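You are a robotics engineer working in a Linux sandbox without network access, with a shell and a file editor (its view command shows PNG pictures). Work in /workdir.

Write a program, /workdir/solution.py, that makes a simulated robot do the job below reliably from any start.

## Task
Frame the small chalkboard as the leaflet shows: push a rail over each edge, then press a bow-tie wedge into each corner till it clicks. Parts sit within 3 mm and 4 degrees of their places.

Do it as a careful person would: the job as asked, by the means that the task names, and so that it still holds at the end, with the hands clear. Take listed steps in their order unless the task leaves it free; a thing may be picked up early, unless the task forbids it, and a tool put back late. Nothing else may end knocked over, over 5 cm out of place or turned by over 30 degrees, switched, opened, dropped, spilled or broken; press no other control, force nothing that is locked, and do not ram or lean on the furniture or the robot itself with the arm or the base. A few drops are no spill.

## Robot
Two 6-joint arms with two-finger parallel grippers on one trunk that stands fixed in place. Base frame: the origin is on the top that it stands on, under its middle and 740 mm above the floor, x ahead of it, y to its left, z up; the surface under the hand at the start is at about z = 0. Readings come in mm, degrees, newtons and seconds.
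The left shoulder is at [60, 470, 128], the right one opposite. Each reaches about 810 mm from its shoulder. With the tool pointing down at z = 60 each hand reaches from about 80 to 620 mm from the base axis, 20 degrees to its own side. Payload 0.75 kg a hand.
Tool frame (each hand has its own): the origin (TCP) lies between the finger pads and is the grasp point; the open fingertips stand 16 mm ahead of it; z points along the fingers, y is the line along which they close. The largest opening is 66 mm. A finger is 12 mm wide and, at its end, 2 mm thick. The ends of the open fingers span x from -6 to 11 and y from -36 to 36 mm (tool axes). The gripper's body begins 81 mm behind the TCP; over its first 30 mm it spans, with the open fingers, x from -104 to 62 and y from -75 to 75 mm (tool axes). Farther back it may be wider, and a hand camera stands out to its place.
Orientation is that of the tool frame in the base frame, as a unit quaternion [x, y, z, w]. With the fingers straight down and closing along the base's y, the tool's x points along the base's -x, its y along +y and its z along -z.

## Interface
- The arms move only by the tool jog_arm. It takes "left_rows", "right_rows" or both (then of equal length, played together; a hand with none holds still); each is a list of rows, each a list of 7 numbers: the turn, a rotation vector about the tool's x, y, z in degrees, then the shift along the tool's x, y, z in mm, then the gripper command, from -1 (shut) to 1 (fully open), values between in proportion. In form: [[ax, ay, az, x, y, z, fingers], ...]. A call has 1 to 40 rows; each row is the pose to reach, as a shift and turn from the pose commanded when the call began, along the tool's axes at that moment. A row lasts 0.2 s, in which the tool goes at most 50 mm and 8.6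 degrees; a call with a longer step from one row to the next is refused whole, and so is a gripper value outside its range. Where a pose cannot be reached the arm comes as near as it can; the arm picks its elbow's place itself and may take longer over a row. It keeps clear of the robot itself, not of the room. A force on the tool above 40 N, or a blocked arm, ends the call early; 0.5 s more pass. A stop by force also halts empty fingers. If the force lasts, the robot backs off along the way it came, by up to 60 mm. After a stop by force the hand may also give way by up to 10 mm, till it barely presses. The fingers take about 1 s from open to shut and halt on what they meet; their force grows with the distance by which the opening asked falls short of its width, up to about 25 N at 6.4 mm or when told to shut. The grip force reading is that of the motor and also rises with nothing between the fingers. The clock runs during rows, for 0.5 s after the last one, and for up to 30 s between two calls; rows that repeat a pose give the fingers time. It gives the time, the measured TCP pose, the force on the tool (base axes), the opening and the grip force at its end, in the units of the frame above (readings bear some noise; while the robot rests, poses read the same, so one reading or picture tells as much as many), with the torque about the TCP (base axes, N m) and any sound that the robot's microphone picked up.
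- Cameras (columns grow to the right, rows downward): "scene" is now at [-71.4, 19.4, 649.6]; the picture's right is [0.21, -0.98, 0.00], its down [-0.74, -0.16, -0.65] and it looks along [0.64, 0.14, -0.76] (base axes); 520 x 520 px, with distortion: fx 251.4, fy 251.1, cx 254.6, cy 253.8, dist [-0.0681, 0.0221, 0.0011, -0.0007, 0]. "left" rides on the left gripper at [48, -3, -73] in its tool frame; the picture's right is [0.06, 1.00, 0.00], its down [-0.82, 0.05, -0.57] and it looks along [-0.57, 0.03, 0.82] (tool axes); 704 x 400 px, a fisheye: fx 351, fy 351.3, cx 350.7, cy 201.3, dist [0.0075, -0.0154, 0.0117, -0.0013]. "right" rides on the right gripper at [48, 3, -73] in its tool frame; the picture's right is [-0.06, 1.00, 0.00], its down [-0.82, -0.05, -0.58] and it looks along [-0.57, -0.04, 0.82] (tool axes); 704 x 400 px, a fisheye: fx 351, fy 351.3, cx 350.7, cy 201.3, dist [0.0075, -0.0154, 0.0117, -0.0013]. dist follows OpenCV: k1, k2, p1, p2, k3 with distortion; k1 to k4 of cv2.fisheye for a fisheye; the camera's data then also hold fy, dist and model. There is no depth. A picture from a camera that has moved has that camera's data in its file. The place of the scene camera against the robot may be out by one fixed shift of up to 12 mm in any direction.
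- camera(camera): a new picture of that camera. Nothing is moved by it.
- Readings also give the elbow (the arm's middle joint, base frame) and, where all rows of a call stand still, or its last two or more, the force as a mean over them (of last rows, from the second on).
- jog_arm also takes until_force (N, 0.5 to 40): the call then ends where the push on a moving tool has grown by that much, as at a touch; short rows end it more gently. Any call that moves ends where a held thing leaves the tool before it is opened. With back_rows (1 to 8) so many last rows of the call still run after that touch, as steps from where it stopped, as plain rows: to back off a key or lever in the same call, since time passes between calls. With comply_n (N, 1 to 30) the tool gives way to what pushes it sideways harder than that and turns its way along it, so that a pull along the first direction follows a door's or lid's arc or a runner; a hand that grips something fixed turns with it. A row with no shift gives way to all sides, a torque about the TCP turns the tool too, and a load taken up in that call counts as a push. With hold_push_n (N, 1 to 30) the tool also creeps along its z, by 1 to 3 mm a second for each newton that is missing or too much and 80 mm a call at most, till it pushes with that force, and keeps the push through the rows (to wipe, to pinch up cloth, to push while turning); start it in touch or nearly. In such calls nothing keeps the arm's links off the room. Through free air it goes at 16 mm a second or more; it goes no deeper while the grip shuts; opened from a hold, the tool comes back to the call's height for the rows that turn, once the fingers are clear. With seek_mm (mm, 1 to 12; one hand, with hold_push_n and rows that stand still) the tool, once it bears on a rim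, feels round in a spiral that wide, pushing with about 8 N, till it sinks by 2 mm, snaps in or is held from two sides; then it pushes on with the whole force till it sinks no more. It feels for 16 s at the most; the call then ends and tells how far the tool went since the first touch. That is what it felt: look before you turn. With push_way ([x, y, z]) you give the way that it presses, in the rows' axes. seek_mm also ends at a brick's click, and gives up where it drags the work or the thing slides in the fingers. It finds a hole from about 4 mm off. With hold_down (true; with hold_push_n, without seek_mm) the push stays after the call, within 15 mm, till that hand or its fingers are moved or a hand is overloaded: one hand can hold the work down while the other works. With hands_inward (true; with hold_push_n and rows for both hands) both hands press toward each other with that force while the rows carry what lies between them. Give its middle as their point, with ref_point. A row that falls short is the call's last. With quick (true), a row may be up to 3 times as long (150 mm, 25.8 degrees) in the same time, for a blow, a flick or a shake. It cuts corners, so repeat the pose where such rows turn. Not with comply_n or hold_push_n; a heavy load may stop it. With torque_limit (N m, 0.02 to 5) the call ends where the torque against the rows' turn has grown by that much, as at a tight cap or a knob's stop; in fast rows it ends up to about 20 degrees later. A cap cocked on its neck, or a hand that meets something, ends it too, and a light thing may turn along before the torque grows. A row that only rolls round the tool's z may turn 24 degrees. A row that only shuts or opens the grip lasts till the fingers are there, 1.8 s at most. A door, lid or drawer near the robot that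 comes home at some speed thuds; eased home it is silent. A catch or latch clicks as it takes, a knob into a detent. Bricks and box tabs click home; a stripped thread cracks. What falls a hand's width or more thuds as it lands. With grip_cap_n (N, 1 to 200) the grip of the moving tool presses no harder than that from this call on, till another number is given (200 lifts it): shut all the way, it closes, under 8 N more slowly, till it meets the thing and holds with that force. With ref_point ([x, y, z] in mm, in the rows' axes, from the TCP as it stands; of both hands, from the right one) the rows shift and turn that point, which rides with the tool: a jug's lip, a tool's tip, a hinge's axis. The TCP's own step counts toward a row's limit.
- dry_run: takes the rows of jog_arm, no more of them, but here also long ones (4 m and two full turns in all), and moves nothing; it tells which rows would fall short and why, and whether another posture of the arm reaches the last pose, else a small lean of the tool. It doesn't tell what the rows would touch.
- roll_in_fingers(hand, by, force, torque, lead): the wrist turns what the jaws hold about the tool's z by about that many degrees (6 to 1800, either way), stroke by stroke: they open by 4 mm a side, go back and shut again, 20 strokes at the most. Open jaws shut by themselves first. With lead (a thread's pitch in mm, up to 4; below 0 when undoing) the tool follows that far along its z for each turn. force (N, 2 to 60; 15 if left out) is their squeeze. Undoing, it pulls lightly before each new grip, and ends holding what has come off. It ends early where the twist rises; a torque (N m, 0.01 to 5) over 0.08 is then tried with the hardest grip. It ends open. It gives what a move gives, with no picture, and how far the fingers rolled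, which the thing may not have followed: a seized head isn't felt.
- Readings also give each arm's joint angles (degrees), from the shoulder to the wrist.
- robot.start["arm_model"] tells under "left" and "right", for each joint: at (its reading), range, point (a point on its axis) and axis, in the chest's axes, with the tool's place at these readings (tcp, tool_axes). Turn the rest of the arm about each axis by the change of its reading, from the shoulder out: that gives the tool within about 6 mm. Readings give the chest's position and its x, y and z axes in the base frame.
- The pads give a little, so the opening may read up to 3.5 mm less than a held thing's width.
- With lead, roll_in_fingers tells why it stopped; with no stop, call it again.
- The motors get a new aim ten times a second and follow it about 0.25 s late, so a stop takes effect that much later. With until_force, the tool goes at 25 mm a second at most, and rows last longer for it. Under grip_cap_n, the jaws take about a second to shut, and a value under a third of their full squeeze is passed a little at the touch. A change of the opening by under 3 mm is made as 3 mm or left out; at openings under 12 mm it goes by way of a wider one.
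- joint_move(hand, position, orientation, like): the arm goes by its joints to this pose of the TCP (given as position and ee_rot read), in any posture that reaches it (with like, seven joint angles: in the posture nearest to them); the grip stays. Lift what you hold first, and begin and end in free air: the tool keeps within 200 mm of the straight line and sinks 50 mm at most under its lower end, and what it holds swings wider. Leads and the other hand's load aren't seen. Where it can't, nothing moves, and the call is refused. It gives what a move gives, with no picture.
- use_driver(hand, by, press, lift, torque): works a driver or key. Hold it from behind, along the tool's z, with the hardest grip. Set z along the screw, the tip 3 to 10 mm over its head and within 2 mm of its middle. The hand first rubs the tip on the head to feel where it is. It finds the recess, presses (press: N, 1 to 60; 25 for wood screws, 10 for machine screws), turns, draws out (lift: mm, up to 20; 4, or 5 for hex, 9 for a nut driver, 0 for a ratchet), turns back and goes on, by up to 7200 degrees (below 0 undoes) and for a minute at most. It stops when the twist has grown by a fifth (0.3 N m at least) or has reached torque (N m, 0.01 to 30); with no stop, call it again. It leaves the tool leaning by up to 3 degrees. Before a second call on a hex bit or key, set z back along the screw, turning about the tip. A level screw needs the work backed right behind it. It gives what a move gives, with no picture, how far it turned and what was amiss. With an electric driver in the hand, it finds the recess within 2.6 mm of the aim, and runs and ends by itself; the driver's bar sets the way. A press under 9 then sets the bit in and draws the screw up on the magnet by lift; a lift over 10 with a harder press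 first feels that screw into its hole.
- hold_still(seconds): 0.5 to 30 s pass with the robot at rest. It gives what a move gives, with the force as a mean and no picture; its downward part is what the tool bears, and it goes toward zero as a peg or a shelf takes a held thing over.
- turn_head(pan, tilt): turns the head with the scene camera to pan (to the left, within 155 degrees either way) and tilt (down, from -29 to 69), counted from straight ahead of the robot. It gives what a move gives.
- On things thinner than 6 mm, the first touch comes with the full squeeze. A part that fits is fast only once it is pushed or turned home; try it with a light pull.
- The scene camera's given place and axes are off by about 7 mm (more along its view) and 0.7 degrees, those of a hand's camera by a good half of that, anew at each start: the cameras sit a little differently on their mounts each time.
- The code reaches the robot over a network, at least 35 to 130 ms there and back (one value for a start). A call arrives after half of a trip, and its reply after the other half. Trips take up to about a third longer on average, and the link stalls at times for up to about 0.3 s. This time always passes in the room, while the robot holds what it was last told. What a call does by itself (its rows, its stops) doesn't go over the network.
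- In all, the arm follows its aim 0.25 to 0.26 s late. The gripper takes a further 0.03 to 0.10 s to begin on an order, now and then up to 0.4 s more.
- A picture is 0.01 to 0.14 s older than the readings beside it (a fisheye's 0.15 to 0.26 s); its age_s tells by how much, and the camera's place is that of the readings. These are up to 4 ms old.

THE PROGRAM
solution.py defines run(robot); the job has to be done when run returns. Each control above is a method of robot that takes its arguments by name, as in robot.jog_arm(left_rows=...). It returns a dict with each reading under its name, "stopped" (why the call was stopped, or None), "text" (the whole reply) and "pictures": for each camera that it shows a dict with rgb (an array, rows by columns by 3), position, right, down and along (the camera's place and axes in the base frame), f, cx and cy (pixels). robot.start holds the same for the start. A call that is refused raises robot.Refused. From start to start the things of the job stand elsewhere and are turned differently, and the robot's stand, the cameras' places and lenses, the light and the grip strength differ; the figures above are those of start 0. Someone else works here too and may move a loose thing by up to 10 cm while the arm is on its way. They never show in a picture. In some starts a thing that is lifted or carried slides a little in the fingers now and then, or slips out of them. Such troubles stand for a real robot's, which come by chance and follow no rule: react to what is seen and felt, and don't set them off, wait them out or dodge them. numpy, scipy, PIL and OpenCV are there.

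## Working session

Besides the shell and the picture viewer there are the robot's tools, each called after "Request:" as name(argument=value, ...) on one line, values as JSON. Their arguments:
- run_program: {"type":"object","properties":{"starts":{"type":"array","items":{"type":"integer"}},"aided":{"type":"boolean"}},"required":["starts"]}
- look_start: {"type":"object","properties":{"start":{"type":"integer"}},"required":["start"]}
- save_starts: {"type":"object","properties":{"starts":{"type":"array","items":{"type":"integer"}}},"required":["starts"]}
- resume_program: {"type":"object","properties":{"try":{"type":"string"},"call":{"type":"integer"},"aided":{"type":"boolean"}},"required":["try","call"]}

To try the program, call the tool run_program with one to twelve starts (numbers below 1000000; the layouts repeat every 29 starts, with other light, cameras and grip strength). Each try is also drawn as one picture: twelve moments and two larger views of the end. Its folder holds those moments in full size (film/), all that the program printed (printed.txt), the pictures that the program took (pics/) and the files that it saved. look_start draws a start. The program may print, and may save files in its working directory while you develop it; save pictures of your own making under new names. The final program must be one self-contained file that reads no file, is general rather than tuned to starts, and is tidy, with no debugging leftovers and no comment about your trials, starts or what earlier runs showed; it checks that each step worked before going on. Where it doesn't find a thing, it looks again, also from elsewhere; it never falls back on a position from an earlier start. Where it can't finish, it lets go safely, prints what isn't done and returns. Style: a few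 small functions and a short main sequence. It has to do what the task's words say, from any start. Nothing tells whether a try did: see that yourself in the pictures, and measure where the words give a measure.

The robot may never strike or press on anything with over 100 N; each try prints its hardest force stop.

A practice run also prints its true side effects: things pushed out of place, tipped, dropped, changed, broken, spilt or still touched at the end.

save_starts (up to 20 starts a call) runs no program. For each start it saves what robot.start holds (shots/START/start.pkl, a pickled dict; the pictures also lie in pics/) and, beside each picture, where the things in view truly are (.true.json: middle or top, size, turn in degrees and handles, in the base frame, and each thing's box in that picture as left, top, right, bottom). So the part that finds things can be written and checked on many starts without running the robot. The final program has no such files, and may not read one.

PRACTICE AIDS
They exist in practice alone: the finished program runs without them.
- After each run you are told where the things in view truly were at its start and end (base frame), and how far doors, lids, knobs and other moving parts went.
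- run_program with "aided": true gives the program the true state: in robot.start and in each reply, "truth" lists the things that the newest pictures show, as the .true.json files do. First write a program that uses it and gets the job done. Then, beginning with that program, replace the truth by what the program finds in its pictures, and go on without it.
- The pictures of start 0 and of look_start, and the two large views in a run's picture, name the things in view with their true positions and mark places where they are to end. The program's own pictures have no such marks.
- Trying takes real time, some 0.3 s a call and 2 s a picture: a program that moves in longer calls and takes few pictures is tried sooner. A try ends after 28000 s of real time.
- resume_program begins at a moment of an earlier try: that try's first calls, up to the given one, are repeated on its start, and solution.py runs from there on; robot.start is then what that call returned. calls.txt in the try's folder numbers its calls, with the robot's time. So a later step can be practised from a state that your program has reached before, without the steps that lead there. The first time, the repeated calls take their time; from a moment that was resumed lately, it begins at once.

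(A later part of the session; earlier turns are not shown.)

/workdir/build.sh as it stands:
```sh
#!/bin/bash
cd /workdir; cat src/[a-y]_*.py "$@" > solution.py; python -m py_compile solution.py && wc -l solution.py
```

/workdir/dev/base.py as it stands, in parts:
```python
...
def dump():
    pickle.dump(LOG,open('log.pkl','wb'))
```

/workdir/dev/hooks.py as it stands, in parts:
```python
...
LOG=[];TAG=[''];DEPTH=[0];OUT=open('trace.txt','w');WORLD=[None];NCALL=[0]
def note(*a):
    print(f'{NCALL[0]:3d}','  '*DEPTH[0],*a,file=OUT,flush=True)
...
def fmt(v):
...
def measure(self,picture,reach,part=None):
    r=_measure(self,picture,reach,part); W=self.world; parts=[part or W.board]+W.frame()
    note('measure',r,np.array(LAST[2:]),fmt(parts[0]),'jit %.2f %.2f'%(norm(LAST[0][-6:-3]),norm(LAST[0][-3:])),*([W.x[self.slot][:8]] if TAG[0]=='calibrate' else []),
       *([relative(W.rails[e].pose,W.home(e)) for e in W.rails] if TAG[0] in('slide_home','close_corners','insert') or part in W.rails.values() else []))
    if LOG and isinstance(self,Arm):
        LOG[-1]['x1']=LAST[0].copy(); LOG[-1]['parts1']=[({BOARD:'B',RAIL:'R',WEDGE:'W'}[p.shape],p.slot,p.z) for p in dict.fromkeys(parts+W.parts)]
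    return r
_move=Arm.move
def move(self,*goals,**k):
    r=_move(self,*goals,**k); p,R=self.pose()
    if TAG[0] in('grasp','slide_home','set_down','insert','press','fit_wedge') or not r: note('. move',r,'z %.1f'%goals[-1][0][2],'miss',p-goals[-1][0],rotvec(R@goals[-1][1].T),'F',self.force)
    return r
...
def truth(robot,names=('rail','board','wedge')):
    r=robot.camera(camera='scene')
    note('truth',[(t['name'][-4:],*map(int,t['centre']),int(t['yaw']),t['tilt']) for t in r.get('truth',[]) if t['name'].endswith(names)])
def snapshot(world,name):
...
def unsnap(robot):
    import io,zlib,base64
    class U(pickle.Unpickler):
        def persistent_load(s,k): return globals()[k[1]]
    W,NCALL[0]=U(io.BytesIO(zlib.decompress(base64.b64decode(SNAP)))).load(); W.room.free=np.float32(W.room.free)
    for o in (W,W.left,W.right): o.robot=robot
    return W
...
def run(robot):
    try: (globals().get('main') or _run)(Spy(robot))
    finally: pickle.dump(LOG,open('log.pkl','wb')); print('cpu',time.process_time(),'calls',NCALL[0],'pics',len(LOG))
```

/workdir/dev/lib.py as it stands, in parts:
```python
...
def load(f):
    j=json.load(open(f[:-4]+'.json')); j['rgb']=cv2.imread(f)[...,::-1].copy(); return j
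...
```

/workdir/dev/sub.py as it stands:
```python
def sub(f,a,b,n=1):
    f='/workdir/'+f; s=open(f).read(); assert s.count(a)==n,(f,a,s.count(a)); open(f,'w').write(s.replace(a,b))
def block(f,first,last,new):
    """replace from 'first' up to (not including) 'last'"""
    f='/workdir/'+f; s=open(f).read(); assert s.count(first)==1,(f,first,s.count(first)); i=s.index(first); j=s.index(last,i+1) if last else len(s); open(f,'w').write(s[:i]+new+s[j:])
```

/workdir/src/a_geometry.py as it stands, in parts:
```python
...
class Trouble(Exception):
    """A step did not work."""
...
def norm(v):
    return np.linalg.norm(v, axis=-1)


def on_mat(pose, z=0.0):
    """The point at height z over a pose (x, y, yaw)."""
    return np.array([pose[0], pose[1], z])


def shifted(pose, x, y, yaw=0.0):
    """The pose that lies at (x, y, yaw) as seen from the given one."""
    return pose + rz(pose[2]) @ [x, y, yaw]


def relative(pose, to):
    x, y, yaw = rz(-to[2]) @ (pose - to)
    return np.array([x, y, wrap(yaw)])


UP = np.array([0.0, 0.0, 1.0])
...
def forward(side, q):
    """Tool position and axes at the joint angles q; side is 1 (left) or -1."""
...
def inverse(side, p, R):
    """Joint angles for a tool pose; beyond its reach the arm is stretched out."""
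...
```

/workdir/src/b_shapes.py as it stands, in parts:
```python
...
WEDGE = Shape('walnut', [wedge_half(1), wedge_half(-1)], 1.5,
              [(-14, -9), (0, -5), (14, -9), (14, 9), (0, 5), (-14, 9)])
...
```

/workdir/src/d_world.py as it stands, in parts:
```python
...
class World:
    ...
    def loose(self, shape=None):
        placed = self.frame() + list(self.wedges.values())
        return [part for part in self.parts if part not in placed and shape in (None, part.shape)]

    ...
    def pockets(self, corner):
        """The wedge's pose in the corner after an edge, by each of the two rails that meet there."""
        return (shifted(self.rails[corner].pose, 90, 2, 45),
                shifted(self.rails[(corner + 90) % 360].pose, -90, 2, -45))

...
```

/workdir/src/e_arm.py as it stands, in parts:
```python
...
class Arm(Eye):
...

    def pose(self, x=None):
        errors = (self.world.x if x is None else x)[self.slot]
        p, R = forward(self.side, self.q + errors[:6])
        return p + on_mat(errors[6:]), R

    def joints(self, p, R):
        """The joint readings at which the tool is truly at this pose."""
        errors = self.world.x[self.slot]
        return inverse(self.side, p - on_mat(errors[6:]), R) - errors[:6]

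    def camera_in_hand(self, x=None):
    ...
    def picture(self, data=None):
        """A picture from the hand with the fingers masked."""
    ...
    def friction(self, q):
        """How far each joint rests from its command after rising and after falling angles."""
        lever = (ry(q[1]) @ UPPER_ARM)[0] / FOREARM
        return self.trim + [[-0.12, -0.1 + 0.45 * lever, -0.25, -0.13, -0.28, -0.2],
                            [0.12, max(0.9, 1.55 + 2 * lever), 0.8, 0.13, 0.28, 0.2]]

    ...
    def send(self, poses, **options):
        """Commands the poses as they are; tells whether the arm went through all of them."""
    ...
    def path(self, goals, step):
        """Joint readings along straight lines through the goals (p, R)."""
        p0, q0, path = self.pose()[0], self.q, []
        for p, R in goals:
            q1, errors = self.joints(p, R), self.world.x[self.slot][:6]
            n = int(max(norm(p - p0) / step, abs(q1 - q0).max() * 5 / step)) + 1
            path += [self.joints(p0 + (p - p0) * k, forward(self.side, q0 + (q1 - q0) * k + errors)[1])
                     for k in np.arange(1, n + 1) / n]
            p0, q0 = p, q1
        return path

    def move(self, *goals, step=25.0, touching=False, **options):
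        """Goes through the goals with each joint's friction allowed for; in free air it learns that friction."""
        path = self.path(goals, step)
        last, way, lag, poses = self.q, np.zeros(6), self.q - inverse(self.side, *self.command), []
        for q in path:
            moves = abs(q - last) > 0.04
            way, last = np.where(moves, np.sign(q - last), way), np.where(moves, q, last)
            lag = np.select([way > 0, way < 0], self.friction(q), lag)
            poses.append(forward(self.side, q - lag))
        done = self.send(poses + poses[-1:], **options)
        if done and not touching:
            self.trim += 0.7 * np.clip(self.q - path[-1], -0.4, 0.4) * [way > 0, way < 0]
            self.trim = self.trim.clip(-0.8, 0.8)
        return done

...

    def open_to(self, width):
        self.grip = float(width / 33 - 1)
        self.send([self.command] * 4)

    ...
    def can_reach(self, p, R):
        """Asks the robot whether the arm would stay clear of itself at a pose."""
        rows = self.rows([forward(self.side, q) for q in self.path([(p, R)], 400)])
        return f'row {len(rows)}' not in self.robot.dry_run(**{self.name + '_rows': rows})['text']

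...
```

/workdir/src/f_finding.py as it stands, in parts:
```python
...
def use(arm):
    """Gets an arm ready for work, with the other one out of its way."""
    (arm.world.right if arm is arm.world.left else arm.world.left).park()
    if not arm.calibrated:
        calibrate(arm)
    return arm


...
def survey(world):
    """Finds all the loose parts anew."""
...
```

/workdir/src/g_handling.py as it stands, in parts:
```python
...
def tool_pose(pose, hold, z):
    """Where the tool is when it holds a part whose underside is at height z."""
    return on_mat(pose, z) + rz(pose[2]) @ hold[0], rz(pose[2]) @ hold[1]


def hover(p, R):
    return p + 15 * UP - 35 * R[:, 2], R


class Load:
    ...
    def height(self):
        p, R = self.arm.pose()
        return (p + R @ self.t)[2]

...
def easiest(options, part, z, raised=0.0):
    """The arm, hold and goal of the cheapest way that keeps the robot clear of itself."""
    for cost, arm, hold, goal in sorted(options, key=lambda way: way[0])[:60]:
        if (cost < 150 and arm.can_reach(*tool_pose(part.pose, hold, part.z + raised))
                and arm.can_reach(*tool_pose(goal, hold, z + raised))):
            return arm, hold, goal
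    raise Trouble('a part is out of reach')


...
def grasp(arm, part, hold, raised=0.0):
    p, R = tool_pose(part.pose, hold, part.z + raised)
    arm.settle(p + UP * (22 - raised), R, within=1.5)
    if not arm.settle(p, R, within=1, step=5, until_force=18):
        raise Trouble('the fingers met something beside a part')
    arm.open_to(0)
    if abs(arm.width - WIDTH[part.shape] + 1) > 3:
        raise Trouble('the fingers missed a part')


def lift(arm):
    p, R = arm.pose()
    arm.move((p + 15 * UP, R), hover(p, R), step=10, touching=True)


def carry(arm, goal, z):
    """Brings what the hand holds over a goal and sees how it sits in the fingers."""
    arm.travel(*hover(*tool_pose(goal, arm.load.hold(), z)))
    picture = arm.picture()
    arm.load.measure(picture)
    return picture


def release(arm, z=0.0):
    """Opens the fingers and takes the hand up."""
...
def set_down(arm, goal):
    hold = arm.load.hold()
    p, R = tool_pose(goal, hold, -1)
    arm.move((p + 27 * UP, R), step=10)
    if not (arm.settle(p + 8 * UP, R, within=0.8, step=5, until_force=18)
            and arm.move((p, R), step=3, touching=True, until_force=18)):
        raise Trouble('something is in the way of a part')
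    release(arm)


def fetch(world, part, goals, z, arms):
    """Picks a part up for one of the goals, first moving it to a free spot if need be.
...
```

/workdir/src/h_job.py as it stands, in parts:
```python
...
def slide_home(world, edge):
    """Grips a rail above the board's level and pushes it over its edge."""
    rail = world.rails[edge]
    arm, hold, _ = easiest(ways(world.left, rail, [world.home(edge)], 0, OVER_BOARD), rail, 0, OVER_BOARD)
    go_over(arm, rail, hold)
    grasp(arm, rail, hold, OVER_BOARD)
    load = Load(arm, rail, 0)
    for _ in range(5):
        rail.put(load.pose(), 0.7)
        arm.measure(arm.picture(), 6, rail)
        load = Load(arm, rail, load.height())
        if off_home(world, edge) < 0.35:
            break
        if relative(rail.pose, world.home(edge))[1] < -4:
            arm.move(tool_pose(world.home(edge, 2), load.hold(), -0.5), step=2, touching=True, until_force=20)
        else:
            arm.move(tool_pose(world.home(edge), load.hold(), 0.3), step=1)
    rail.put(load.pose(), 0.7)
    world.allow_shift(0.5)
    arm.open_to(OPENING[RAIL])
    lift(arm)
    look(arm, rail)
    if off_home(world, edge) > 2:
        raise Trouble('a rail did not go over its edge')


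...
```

```bash
cd /workdir && awk '$1>=52 && $1<=160' runs/014_start0/trace.txt | cut -c1-150 | grep -v "look \|->"; awk '$1>=209 && $1<=227' runs/014_start0/trace.txt | cut -c1-150;  awk '$1>=335 && $1<=357' runs/014_start0/trace.txt | cut -c1-150; tail -32 runs/014_start0/trace.txt | cut -c1-250
```

```text
 52        measure True [0.97 0.89] R[ 298.19 -134.93    3.27] jit 0.08 0.04
 52      grasp right R[ 298.19 -134.93    3.27] [ 8.85  0.   22.16]y0l-20s0
 53        . move True z 44.2 miss [ 2.03 -0.65  1.73] [ 0.34 -0.05 -0.66] F [ 1.6 -0.2  2. ]
 54        . move True z 44.2 miss [2.73 2.22 3.14] [ 0.77 -0.28 -0.28] F [-3.7 -4.6 -1. ]
 55        . move True z 44.2 miss [-1.28 -1.28 -0.59] [-0.02  0.15 -0.01] F [2.1 2.4 1.4]
 56        . move True z 44.2 miss [0.09 1.42 1.69] [ 0.18 -0.17  0.32] F [-5.1 -4.7 -0.2]
 57        . move True z 44.2 miss [1.14 1.2  1.16] [ 0.27 -0.41  0.07] F [1.1 1.5 2.6]
 58        . move True z 44.2 miss [ 0.55 -0.24 -0.14] [ 0.08  0.05 -0.14] F [2.6 2.3 1.4]
 59        . move True z 22.2 miss [0.3  0.63 3.84] [ 0.39 -0.11 -0.02] F [1.9 0.9 2.5]
 60        . move True z 22.2 miss [0.69 0.74 2.35] [ 0.31 -0.23  0.12] F [1.1 1.6 1.9]
 61        . move True z 22.2 miss [0.6  0.63 2.05] [ 0.31 -0.23  0.12] F [0.8 1.3 1.4]
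 62        . move True z 22.2 miss [-0.13  0.42  1.62] [ 0.19 -0.13  0.14] F [1.1 0.8 0.7]
 63        . move True z 22.2 miss [-0.76  0.42  0.79] [-0.05 -0.13  0.07] F [-1.2 -1.1  0.1]
 64        . move True z 22.2 miss [0.74 1.06 1.37] [-0.05 -0.02  0.07] F [-4.1 -4.9  1.2]
 67      load [1.   0.12] [-0.35  0.85  1.25  0.64 -0.47  0.16] w 35.7
 67    carry right [257.4  122.93 270.14] 0
 69      load [0.95 0.  ] [-0.03  0.02  0.18 -0.    0.08  0.03] w 35.7
 69    measure True [1. 0.] B[366.07 126.96   0.39] jit 0.02 0.01
 69    set_down right [260.07 126.24 270.39]
 70      . move True z 51.0 miss [-0.04 -1.11  0.7 ] [-0.28 -0.6   0.08] F [-4.3 -9.8 -2.4]
 71      . move True z 32.0 miss [ 1.24 -1.69  1.05] [-0.24 -0.23 -0.1 ] F [0.1 1.  1.7]
 72      . move True z 32.0 miss [0.5  0.5  2.54] [ 0.16 -0.04  0.16] F [-2.8 -9.  -0.6]
 73      . move True z 32.0 miss [1.67 0.28 0.17] [ 0.17 -0.32 -0.04] F [-1.1 -2.5  0. ]
 74      . move True z 32.0 miss [-0.4  -0.49 -0.54] [-0.23 -0.24 -0.02] F [-1.2 -3.4 -0.3]
 75      . move True z 32.0 miss [-0.3  -0.52 -0.43] [-0.02  0.49 -0.1 ] F [-3.5 -7.2 -0.6]
 76      . move True z 24.0 miss [ 0.72 -0.34  2.31] [-0.09 -0.08 -0.1 ] F [-0.1  0.3  0.7]
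 76      release right
 79      measure True [0.96 0.94] R[260.56 125.72 -89.68] jit 0.08 0.01
 79    slide_home  270
 79      easiest <14> R[260.56 125.72 -89.68] 0 7.50
 88      . move True z 260.0 miss [-0.42 -1.37  2.07] [ 1.09 -0.26 -0.51] F [ 0.7  0.6 -0.7]
 89      . move True z 72.8 miss [ 1.99  0.39 -1.26] [ 0.16 -0.53  0.82] F [-3.   4.3  1.1]
 91        measure True [0.83 0.92] R[259.95 125.47 -89.58] jit 0.10 0.03 [ -0.56 -13.56  -0.31]
 91      grasp left R[259.95 125.47 -89.58] [-1.34  0.   24.9 ]y0l20s0 7.50
 92        . move True z 46.9 miss [ 1.63 -0.93  0.61] [ 0.24 -0.48  0.27] F [-2.4  4.7  0.4]
 93        . move True z 46.9 miss [-0.87 -1.2   1.05] [-0.15  0.08 -0.07] F [ 2.5 -5.4 -2.6]
 94        . move True z 46.9 miss [-0.95  1.15 -0.75] [ 0.2  -0.29 -0.32] F [-0.1 -0.1  2.4]
 95        . move True z 46.9 miss [-0.43  0.7  -0.19] [ 0.1  -0.04 -0.29] F [-2.4  4.4  0.4]
 96        . move True z 32.4 miss [0.46 0.58 1.46] [ 0.42 -0.01 -0.11] F [ 0.1 -1.8  2.3]
 97        . move True z 32.4 miss [-0.16  1.2  -0.96] [ 0.42 -0.05 -0.16] F [ 0.6 -0.8  3.3]
 98        . move True z 32.4 miss [-0.28  0.79  1.9 ] [-0.16 -0.2  -0.38] F [ 3.1 -5.1 -2. ]
 99        . move True z 32.4 miss [1.58 0.33 1.65] [-0.29 -0.41  0.33] F [-2.3  3.   1.2]
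100        . move True z 32.4 miss [ 1.4  -0.4   0.27] [-0.14 -0.31 -0.02] F [-2.6  3.8 -0.3]
101        . move True z 32.4 miss [-0.1   1.25 -1.1 ] [0.24 0.34 0.27] F [ 0.8 -0.8  1.4]
103      measure True [0.94 0.98] R[259.3  125.19 -89.46] jit 0.19 0.04 [ -0.4  -14.23  -0.14]
104      . move True z 30.3 miss [-0.61 -1.85  0.34] [-0.09  0.13 -0.2 ] F [-3.2  3.1  0.3]
105      measure True [0.95 0.93] R[270.74 122.82 -89.51] jit 0.15 0.06 [ 1.98 -2.76 -0.19]
106      . move True z 31.1 miss [-0.63 -0.71 -0.36] [-0.02 -0.01 -0.2 ] F [-0.6  0.8 -4.6]
107      measure True [0.98 0.96] R[272.87 123.77 -89.51] jit 0.17 0.05 [ 1.03 -0.65 -0.19]
108      . move True z 31.1 miss [-0.13  0.34 -0.74] [0.   0.22 0.18] F [ 2.7 -5.1 -3.3]
109      measure True [0.97 0.95] R[273.29 125.1  -89.14] jit 0.04 0.02 [-0.29 -0.21  0.18]
110      . move True z 31.1 miss [0.02 0.29 0.83] [ 0.   -0.18  0.04] F [ 0.  -1.2 -5. ]
111      measure True [0.9 0.9] R[273.89 124.32 -89.31] jit 0.46 0.10 [0.46 0.26 0.01]
112      . move True z 31.1 miss [-0.06  0.14 -0.15] [ 0.16 -0.02 -0.15] F [ 3.5 -4.6 -2.5]
114      . move True z 79.2 miss [ 0.12 -2.19  1.79] [-0.19 -0.12 -0.2 ] F [-0.2  0.4 -4.3]
115        measure True [0.93 0.89] R[273.53 126.08 -89.44] jit 0.14 0.08 [-1.24 -0.28 -0.05]
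116  truth [('rail', 298, 423, 11, 96, 0), ('rail', 363, -57, 11, 171, 0), ('rail', 268, 127, 11, -90, 0), ('rail', 245, 272, 11, -3, 0), ('edge', 444
116  fit_rail  0
116    survey 
119    fetch  R[366. -58. 171.] ([366.95  19.84   0.62]) 0 (left right)
119      easiest <28> R[366. -58. 171.] 0
126        measure True [0.89 0.78] R[371.8  -56.93 171.67] jit 0.18 0.08
126      grasp right R[371.8  -56.93 171.67] [ 1.35  0.   24.19]y0l10s0
127        . move True z 46.2 miss [1.05 1.02 3.47] [ 0.29 -0.32 -0.03] F [2.2 1.2 1.2]
128        . move True z 46.2 miss [0.04 1.31 2.14] [ 0.32 -0.1   0.3 ] F [1.7 0.1 2.3]
129        . move True z 46.2 miss [-0.88  0.59  0.37] [0.09 0.03 0.21] F [1.  2.1 2.1]
130        . move True z 24.2 miss [-0.83  0.52  2.75] [ 0.05 -0.12  0.04] F [1.  1.  1.7]
131        . move True z 24.2 miss [-0.92  0.41  2.44] [ 0.05 -0.01  0.04] F [-0.4  0.6  1.1]
132        . move True z 24.2 miss [-0.41  0.21  1.15] [ 0.04 -0.12  0.04] F [-1.2 -0.3  1.6]
133        . move True z 24.2 miss [-0.61  0.12  1.3 ] [-0.05  0.1   0.16] F [-5.7 -6.6 -0.3]
134        . move True z 24.2 miss [-0.42  0.43  0.08] [-0.18  0.12 -0.05] F [-2.1 -2.4  0.8]
137      load [0.97 0.92] [-0.65 -0.65  1.15 -0.43  0.03  0.03] w 35.7
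137    carry right [366.95  19.84   0.62] 0
139      load [0.71 0.56] [-0.31  0.02  0.03  0.01  0.13 -0.01] w 35.7
139    measure True [0.65 0.  ] B[365.94 126.83   0.84] jit 0.06 0.03
139    set_down right [367.5   20.84   0.84]
140      . move True z 50.9 miss [-1.74 -1.54 -3.05] [-0.37  0.01 -0.2 ] F [-3.6 -6.5 -1.4]
141      . move True z 31.9 miss [ 0.6  -0.86 -2.5 ] [-0.39  0.24 -0.03] F [1.8 3.2 0.9]
142      . move True z 31.9 miss [-0.37  0.11  6.21] [ 0.45 -0.18 -0.18] F [ 5.3  9.8 -1.8]
143      . move True z 31.9 miss [0.36 2.31 4.8 ] [ 1.02 -0.5  -0.03] F [-3.2 -5.6 -0.7]
144      . move True z 31.9 miss [0.92 1.64 2.27] [ 0.56 -0.29 -0.06] F [-3.7 -5.2 -1.3]
145      . move True z 31.9 miss [ 0.16 -1.39 -0.48] [-0.25  0.03 -0.13] F [-0.2  0.8 -0.1]
146      . move True z 31.9 miss [0.53 1.86 0.58] [ 0.19 -0.19  0.15] F [-4.3 -8.6 -1.3]
147      . move True z 23.9 miss [-0.08 -0.03  0.48] [ 0.19 -0.18  0.22] F [1.7 5.9 8. ]
147      release right
150      measure True [0.88 0.8 ] R[368.2   21.29   0.99] jit 0.11 0.04
150    slide_home  0
150      easiest <14> R[368.2   21.29   0.99] 0 7.50
160        !! easiest Trouble('a part is out of reach')
160      !! slide_home Trouble('a part is out of reach')
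160    !! fit_rail Trouble('a part is out of reach')
160  let_go right
209      load [0.93 0.81] [ 0.06 -0.44  0.6  -0.42  0.03  0.03] w 35.7
209    carry left [471.26 128.97  90.42] 0
211      load [0.97 0.89] [ 0.14 -0.02  3.78 -0.18  0.36 -0.25] w 35.7
211    measure True [0.6 0. ] B[365.22 128.06   0.43] jit 0.03 0.01
211    set_down left [471.21 128.87  90.43]
212      . move True z 52.9 miss [-1.04  0.35 -2.83] [0.27 0.25 0.38] F [ 0.7 -2.3  1.4]
213      . move True z 33.9 miss [-0.03  0.95  0.53] [0.12 0.36 0.05] F [ 0.3 -1.2  1.4]
214      . move True z 33.9 miss [-0.77 -0.72 -1.04] [-0.19  0.18 -0.08] F [ 3.9 -3.4 -2. ]
215      . move True z 33.9 miss [ 0.  -0.7  2.3] [-0.1  -0.05 -0.11] F [-0.1  0.6 -3.7]
216      . move True z 33.9 miss [-0.98  2.77 -5.04] [0.54 0.46 0.27] F [-8.3  5.7 -1.8]
217      . move True z 33.9 miss [-2.   -0.47  0.15] [-0.03  0.36  0.07] F [-0.9  0.4 -4.6]
218      . move True z 33.9 miss [ 1.46 -1.14  2.21] [-0.41 -0.4  -0.09] F [-7.2  6.6 -0.8]
218      !! set_down Trouble('something is in the way of a part')
218    !! fit_rail Trouble('something is in the way of a part')
218  let_go right
218  let_go left
220    set_down left [248.25 271.52 357.41]
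221      . move True z 52.9 miss [-0.03  1.04  1.5 ] [-0.16 -0.25 -0.01] F [ 0.4 -1.3  3.1]
222      . move True z 33.9 miss [ 0.5  -0.39  0.71] [-0.02 -0.16 -0.12] F [ 1.1 -0.8  1.7]
223      . move True z 33.9 miss [-0.21  0.4  -0.59] [ 0.1  -0.05 -0.11] F [-0.5 -0.2  1.8]
224      . move True z 25.9 miss [ 0.37 -0.32  3.65] [-0.11  0.02 -0.06] F [-2.2  2.2 14.6]
224      release left
227  fit_rail  90
227    survey 
335        measure True [0.98 0.93] R[365.54  35.59  -0.1 ] jit 0.28 0.03 [-0.81 -0.74 -0.03] [ 0.3  -0.72 -0.56] [-0.86  0.52  0.36] [ 0.9  -0.05  0.
335       -> True 0.2s
335      grasp left R[365.54  35.59  -0.1 ] [ 4.   0.  22.9]y0l0s0 7.50
336        . move True z 44.9 miss [-0.8   1.18 -2.47] [0.43 0.29 0.15] F [-0.3  0.3  2.3]
337        . move True z 44.9 miss [ 1.05 -3.24  4.24] [-0.58 -0.44 -0.23] F [ 0.9 -0.8 -1.4]
338        . move True z 44.9 miss [ 0.46  1.43 -2.26] [-0.13 -0.09  0.08] F [ 1.  -0.8  2.3]
339        . move True z 44.9 miss [-0.59  1.68 -0.86] [0.2  0.16 0.16] F [-4.4  8.3 -1. ]
340        . move True z 44.9 miss [-1.08  0.59 -0.58] [0.22 0.06 0.15] F [-4.4  8.  -0.5]
341        . move True z 30.4 miss [ 1.48 -0.1  -1.45] [ 0.1   0.12 -0.17] F [ 1.5 -0.9  2.5]
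342        . move True z 30.4 miss [ 0.88  0.04 -3.39] [ 0.12 -0.11 -0.13] F [ 5.  -7.4 -0.5]
343        . move True z 30.4 miss [-0.86  0.2  -0.29] [ 0.13 -0.09  0.19] F [ 5.1 -6.9 -1.8]
345      measure True [0.88 0.95] R[365.21  35.85   0.01] jit 0.08 0.02 [-0.81 -0.78 -0.03] [-0.05 -0.47 -0.45] [-0.85  0.6   0.34] [ 0.93 -0.06  0.22
346      . move True z 30.8 miss [-0.37  0.08 -0.09] [ 0.11  0.12 -0.22] F [ 4.9 -6.9  0.5]
347      measure True [0.91 0.95] R[364.79  36.47   0.2 ] jit 0.08 0.03 [-0.82 -0.81 -0.03] [-0.47  0.15 -0.25] [-0.82  0.66  0.31] [ 0.95 -0.07  0.21
348      . move True z 30.8 miss [ 1.07 -1.35  3.1 ] [-0.22 -0.11  0.05] F [-1.6  2.1 -1.8]
349      measure True [0.36 0.48] R[368.2   34.65   0.64] jit 0.50 0.15 [-0.83 -0.75 -0.03] [ 2.9  -1.67  0.18] [-0.81  0.55  0.35] [ 0.91 -0.08  0.22
350      . move True z 30.8 miss [ 0.36  0.12 -0.09] [0.24 0.12 0.23] F [ 6.1 -8.4 -2.9]
351      measure True [0.91 0.95] R[363.62  36.77   0.62] jit 0.15 0.03 [-0.83 -0.72 -0.03] [-1.68  0.51  0.16] [-0.82  0.49  0.38] [ 0.88 -0.07  0.22
352      . move True z 30.8 miss [-0.64 -1.55 -0.56] [ 0.01 -0.11  0.13] F [-5.   8.6 -0.7]
353      measure True [0.88 0.91] R[364.01  34.84   0.61] jit 0.18 0.07 [-0.8  -0.69 -0.03] [-1.3  -1.42  0.15] [-0.89  0.43  0.4 ] [ 0.85 -0.05  0.22
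354      . move True z 30.8 miss [-1.77  1.43 -0.07] [0.21 0.23 0.15] F [ 6.1 -9.2 -4. ]
356      . move True z 82.1 miss [ 0.17 -0.14  2.6 ] [-0.06 -0.02 -0.02] F [-0.4  1.1 -3.2]
356      look left R[363.41  37.8    0.61]
357        measure True [0.99 0.96] R[363.31  37.57   0.64] jit 0.15 0.05 [-0.81 -0.68 -0.03] [-1.99  1.32  0.17] [-1.07  0.12  0.61] [ 0.92 -0.26  0.
357       -> True 0.2s
357      !! slide_home Trouble('a rail did not go over its edge')
357    !! close_corners Trouble('a rail did not go over its edge')
357  let_go right
357  let_go left
539       -> (left [ 4.   0.  22.9]y0l0s0 [270.7  127.32 271.02]) 0.0s
540      . move True z 72.9 miss [ 1.12 -0.47  1.59] [-0.11 -0.29  0.01] F [ 0.5 -0.6  2.5]
541      look left R[269.5  127.79 -89.04]
542        measure True [0.97 0.95] R[269.38 127.8  -89.09] jit 0.28 0.11 [-0.52 -1.29 -0.11] [-0.02  0.04  0.05] [-0.66 -0.69 -0.03] [0.03 0.47 0.16]
542       -> True 0.2s
542      grasp left R[269.38 127.8  -89.09] [ 4.   0.  22.9]y0l0s0 7.50
543        . move True z 44.9 miss [0.21 0.31 0.87] [-0.09 -0.35  0.06] F [0.9 0.1 2.2]
544        . move True z 30.4 miss [0.79 0.2  0.72] [-0.   -0.02  0.12] F [ 0.  -1.8  2.4]
545        . move True z 30.4 miss [ 0.06  0.02 -1.16] [-0.16 -0.04 -0.01] F [ 0.6 -1.9  2.1]
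546        . move True z 30.4 miss [-0.    0.94 -1.61] [ 0.11 -0.11  0.39] F [-2.8  5.2 -1.1]
547        . move True z 30.4 miss [-0.31 -0.64  1.15] [-0.02  0.14 -0.29] F [-0.6  0.1 -3.9]
548        . move True z 30.4 miss [ 0.2  -0.59  1.21] [-0.07 -0.1   0.12] F [ 3.4 -6.6 -1.2]
549        . move True z 30.4 miss [ 0.91  0.61 -0.18] [-0.   -0.03  0.13] F [0.  0.6 1.4]
551      measure True [0.97 0.95] R[270.25 127.42 -89.09] jit 0.27 0.09 [-0.13 -0.43 -0.11] [-0.14 -0.12  0.07] [-0.69 -0.71 -0.03] [0.04 0.55 0.17]
552      . move True z 30.3 miss [-0.36  0.41 -0.11] [ 0.07  0.09 -0.12] F [-3.5  5.2 -0.8]
553      measure True [0.95 0.9 ] R[270.34 127.61 -89.11] jit 0.36 0.11 [-0.33 -0.33 -0.14] [-0.17 -0.25  0.08] [-0.73 -0.72 -0.02] [0.06 0.63 0.18]
554      . move True z 30.3 miss [-0.04  0.23 -0.01] [ 0.   -0.   -0.06] F [-2.7  4.2  0.7]
555      measure True [0.98 0.98] R[270.6  127.17 -89.06] jit 0.30 0.08 [ 0.1  -0.08 -0.1 ] [-0.17 -0.32  0.08] [-0.75 -0.72 -0.01] [0.06 0.67 0.19]
557      . move True z 80.1 miss [-0.6  -0.27 -0.14] [ 0.13 -0.13  0.1 ] F [ 0.5  0.3 -4.1]
557      look left R[270.6  127.17 -89.06]
558        measure True [0.98 0.95] R[270.72 127.29 -89.04] jit 0.11 0.03 [-0.01  0.05 -0.07] [-0.16 -0.47  0.07] [-0.75 -0.71 -0.02] [0.06 0.68 0.19]
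558       -> True 0.2s
558    !! close_corners Trouble('the corners of the frame do not close')
558  let_go right
558  let_go left
559  close_corners 
562    measure True [0.96 0.  ] B[362.64 128.94   1.04] jit 0.15 0.07 [-0.34  0.1  -0.13] [-0.17 -0.44 -0.17] [-0.61 -0.58 -0.1 ] [ 0.01  0.18 -0.03]
565    measure True [0.91 0.  ] B[362.64 128.94   1.04] jit 0.08 0.05 [-0.43  0.15 -0.1 ] [-0.05 -0.31 -0.23] [-0.56 -0.68 -0.07] [-0.17  0.16 -0.03]
566  truth [('rail', 357, 219, 11, -180, 0), ('rail', 358, 35, 11, 0, 0), ('rail', 266, 127, 11, -90, 0), ('rail', 451, 128, 11, 90, 0), ('edge', 491, 461, 7, 8, 0), ('edge', 444, 324, 7, 124, 0), ('edge', 229, -227, 7, -60, 0), ('edge', 399, -242, 7
566  survey 
569   -> B[362.64 128.94   1.04] R[270.8  127.7  -89.06] R[364.26  36.65   0.81] R[455.32 130.06  90.97] R[ 361.15  220.76 -178.99] W[ 234. -232.  168.] W[ 405. -247.    0.] W[498. 464.  60.] W[447. 323. 168.] 0.5s
569  SNAP closed
```

View /workdir/runs/014_start0/film.png

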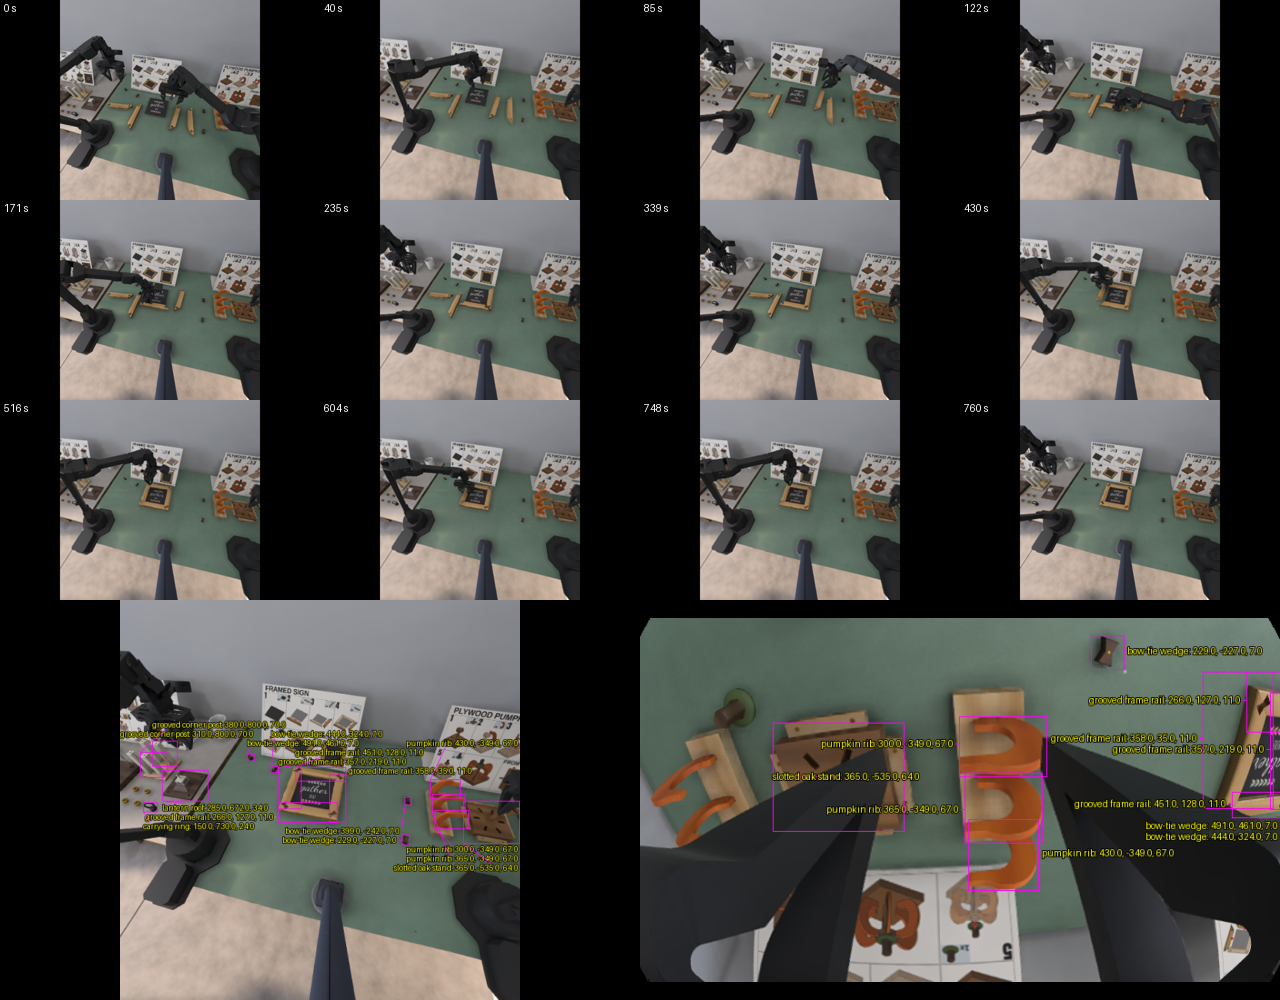

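```bash
cd /workdir/dev && python - <<'EOF'
from sub import *
f='src/e_arm.py'
block(f,'    def move(self, *goals','    def open_to','''    def move(self, *goals, step=25.0, **options):
        """Goes through the goals with each joint's friction allowed for."""
        last, lag, poses = self.q, self.q - inverse(self.side, *self.command), []
        for q in self.path(goals, step):
            moves = abs(q - last) > 0.12
            lag = np.where(moves, np.where(q > last, *self.friction(q)), lag)
            last = np.where(moves, q, last)
            poses.append(forward(self.side, q - lag))
        return self.send(poses + poses[-1:], **options)

    def settle(self, p, R, within, run_up=12 * UP):
        """Runs up to a pose in free air, each time from the same side, till the friction there is learned."""
        goal = self.joints(p, R)
        run = goal - self.joints(p + run_up, R)
        run = np.where(run < -0.05, -1, 1) * np.maximum(abs(run), 0.6)
        for _ in range(5):
            if not self.move(self.pose_at(goal - run), (p, R), step=6):
                break
            self.trim = np.clip(self.trim + (self.q - goal) * [run > 0, run < 0], -1, 1)
            if norm(self.pose()[0] - p) < within:
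                break
        if norm(self.pose()[0] - p) > within + 1.5:
            raise Trouble(f'the {self.name} hand did not settle')

''')
block(f,'    def pose(self, x=None):','    def joints','''    def pose_at(self, q, x=None):
        errors = (self.world.x if x is None else x)[self.slot]
        p, R = forward(self.side, q + errors[:6])
        return p + on_mat(errors[6:]), R

    def pose(self, x=None):
        return self.pose_at(self.q, x)

''')
sub(f,'''            q1, errors = self.joints(p, R), self.world.x[self.slot][:6]
''','''            q1 = self.joints(p, R)
''')
sub(f,'''            path += [self.joints(p0 + (p - p0) * k, forward(self.side, q0 + (q1 - q0) * k + errors)[1])
                     for k in np.arange(1, n + 1) / n]''','''            path += [self.joints(p0 + (p - p0) * k, self.pose_at(q0 + (q1 - q0) * k)[1])
                     for k in np.arange(1, n + 1) / n]''')
sub(f,'''            errors = self.world.x[self.slot]
            poses = [forward(self.side, q + errors[:6]) for q in self.path(route, 70)]
''','''            poses = [self.pose_at(q) for q in self.path(route, 70)]
''')
f='src/g_handling.py'
sub(f,'''    arm.settle(p + UP * (22 - raised), R, within=1.5)
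    if not arm.settle(p, R, within=1, step=5, until_force=18):
''','''    arm.settle(p + UP * (21 - raised), R, within=1)
    arm.move((p, R), step=5, until_force=18)
    if norm(arm.pose()[0] - p) > 3:
''')
sub(f,'''    arm.move((p + 27 * UP, R), step=10)
    if not (arm.settle(p + 8 * UP, R, within=0.8, step=5, until_force=18)
            and arm.move((p, R), step=3, touching=True, until_force=18)):
''','''    arm.settle(p + 27 * UP, R, within=1)
    arm.move((p, R), step=5, until_force=18)
    if arm.load.height() > 5:
''')
sub(f,"hover(p, R), step=10, touching=True)","hover(p, R), step=10)")
sub(f,"cost < 150 and arm.can_reach(","cost < 150 and use(arm).can_reach(")
sub('src/h_job.py',"step=2, touching=True, until_force=20","step=2, until_force=20")
f='dev/hooks.py'
sub(f,"def move(self,*goals,**k):\n    r=_move(self,*goals,**k); p,R=self.pose()","def move(self,*goals,**k):\n    q0=self.q; c0=inverse(self.side,*self.command); r=_move(self,*goals,**k); p,R=self.pose()\n    MOV.append(dict(arm=self.name,q0=q0,c0=c0,goals=[self.joints(*g) for g in goals],q=self.q,cmd=inverse(self.side,*self.command),trim=self.trim.copy(),tag=TAG[0],load=bool(self.load),call=NCALL[0],ok=r,F=self.force))")
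sub(f,"LOG=[];","LOG=[];MOV=[];")
sub(f,"finally: pickle.dump(LOG,open('log.pkl','wb'));","finally: pickle.dump(LOG,open('log.pkl','wb')); pickle.dump(MOV,open('mov.pkl','wb'));")
EOF
cd .. && cat > dev/mksnap.sh <<'EOF'
#!/bin/bash
echo "SNAP='$(base64 -w0 $1)'" > /workdir/dev/snap.py
EOF
chmod +x dev/mksnap.sh; dev/mksnap.sh runs/014_start0/closed.snap; ls -la dev/snap.py
cat > dev/e8.py <<'EOF'
def insert(world,corner,off):
    socket=world.socket(corner); goals=[socket,socket+[0,0,180]]
    wedge=min(world.loose(WEDGE),key=lambda w:norm(w.pose[:2]-[330,330]))
    arm,goal=fetch(world,wedge,goals,17,[world.left]); flip=goal[2]-socket[2]
    goal=lambda: shifted(world.socket(corner),*off,flip)
    arm.measure(carry(arm,goal(),22),6); note('gap',relative(*world.pockets(corner)))
    arm.settle(*tool_pose(goal(),arm.load.hold(),32),within=.6)
    P=arm.picture(); arm.load.measure(P); arm.measure(P,4); note('gap',relative(*world.pockets(corner)))
    hold=arm.load.hold(); note('hold',fmt(hold))
    arm.settle(*tool_pose(goal(),hold,24.5),within=.3)
    P=arm.picture(); arm.load.measure(P); arm.measure(P,4); note('rel',relative(arm.load.pose(),goal()),arm.load.height())
    for z in (22.5,21,19.5,18,16.5):
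        arm.move(tool_pose(goal(),hold,z),step=1)
    arm.picture()
    release(arm,17); world.wedges[corner]=wedge
    arm.picture()
    arm.open_to(0); note('w',arm.width)
    arm.settle(*tool_pose(world.socket(corner)+[0,0,flip],hold,22+14-6+2),within=.5)
    for top in (33,31,29,27,25,23,21,19,17,15):
        ok=arm.move(tool_pose(world.socket(corner)+[0,0,flip],hold,top-6),step=1)
        if not ok or 'click' in arm.reply['text']: break
    arm.picture(); lift(arm); arm.open_to(66); arm.picture(); truth(world.robot)
def main(robot):
    world=unsnap(robot)
    for A in (world.left,world.right): A.trim*=0
    TAG[0]='insert'
    insert(world,90,(0,0))
    insert(world,180,(0,0))
    survey(world); snapshot(world,'two')
EOF
./build.sh dev/hooks.py dev/snap.py dev/e8.py; tail -3 runs/014_start0/calls.txt
```

```text
-rw-r--r-- 1 agent agent 415872 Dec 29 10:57 dev/snap.py
1220 solution.py
567 758.2 s jog_arm
568 759.3 s turn_head
569 759.5 s camera
```

Request:
resume_program(try="014_start0", call=569, aided=true)

```text
start 0: the program crashed; ended at 903 s after 80 calls; force stops 0; side effects: cs wedge1 is still touched; picture: runs/015_start0/film.png
truly, at the start (base frame, mm): grooved frame rail middle [298.0, 423.0, 11.0], turned 96.0 degrees; grooved frame rail middle [296.0, -28.0, 11.0], turned 172.0 degrees; grooved frame rail middle [292.0, -134.0, 11.0], turned 3.0 degrees; grooved frame rail middle [245.0, 272.0, 11.0], turned -3.0 degrees; bow-tie wedge middle [491.0, 461.0, 7.0], turned 8.0 degrees; bow-tie wedge middle [444.0, 324.0, 7.0], turned 124.0 degrees; bow-tie wedge middle [229.0, -227.0, 7.0], turned -60.0 degrees; bow-tie wedge middle [399.0, -242.0, 7.0], turned -50.0 degrees; small lettered chalkboard middle [360.0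, 125.0, 8.0], turned -90.0 degrees; frame leaflet middle [605.0, 202.0, 133.0], turned -93.0 degrees; pumpkin rib middle [300.0, -349.0, 67.0], turned 90.0 degrees; pumpkin rib middle [365.0, -349.0, 67.0], turned 90.0 degrees; pumpkin rib middle [430.0, -349.0, 67.0], turned 90.0 degrees; lantern roof middle [285.0, 672.0, 34.0], turned -88.0 degrees
truly, at the end (base frame, mm): grooved frame rail middle [358.0, 219.0, 11.0], turned -180.0 degrees; grooved frame rail middle [358.0, 35.0, 11.0], turned 0.0 degrees; grooved frame rail middle [266.0, 127.0, 11.0], turned -90.0 degrees; grooved frame rail middle [451.0, 127.0, 11.0], turned 90.0 degrees; bow-tie wedge middle [268.0, 217.0, 29.0], turned -180.0 degrees; bow-tie wedge middle [449.0, 217.0, 20.0], turned 90.0 degrees; bow-tie wedge middle [229.0, -227.0, 7.0], turned -60.0 degrees; bow-tie wedge middle [399.0, -242.0, 7.0], turned -50.0 degrees; small lettered chalkboard middle [358.0, 127.0, 8.0], turned -90.0 degrees; pumpkin rib middle [300.0, -349.0, 67.0], turned 90.0 degrees; pumpkin rib middle [365.0, -349.0, 67.0], turned 90.0 degrees; pumpkin rib middle [430.0, -349.0, 67.0], turned 90.0 degrees; slotted oak stand middle [365.0, -535.0, 64.0], turned -90.0 degrees; frame leaflet middle [605.0, 202.0, 133.0], turned -93.0 degrees; pumpkin leaflet middle [619.0, -535.0, 133.0], turned -90.0 degrees
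cpu 2.252787348 calls 649 pics 13
Traceback (most recent call last):
  File "solution.py", line 1189, in run
    try: (globals().get('main') or _run)(Spy(robot))
         ~~~~~~~~~~~~~~~~~~~~~~~~~~~~~~~^^^^^^^^^^^^
  File "solution.py", line 1219, in main
    insert(world,180,(0,0))
    ~~~~~~^^^^^^^^^^^^^^^^^
  File "solution.py", line 1201, in insert
    arm.settle(*tool_pose(goal(),hold,24.5),within=.3)
    ~~~~~~~~~~^^^^^^^^^^^^^^^^^^^^^^^^^^^^^^^^^^^^^^^^
  File "solution.py", line 632, in settle
    raise Trouble(f'the {self.name} hand did not settle')
<run_path>.Trouble: the left hand did not settle
```

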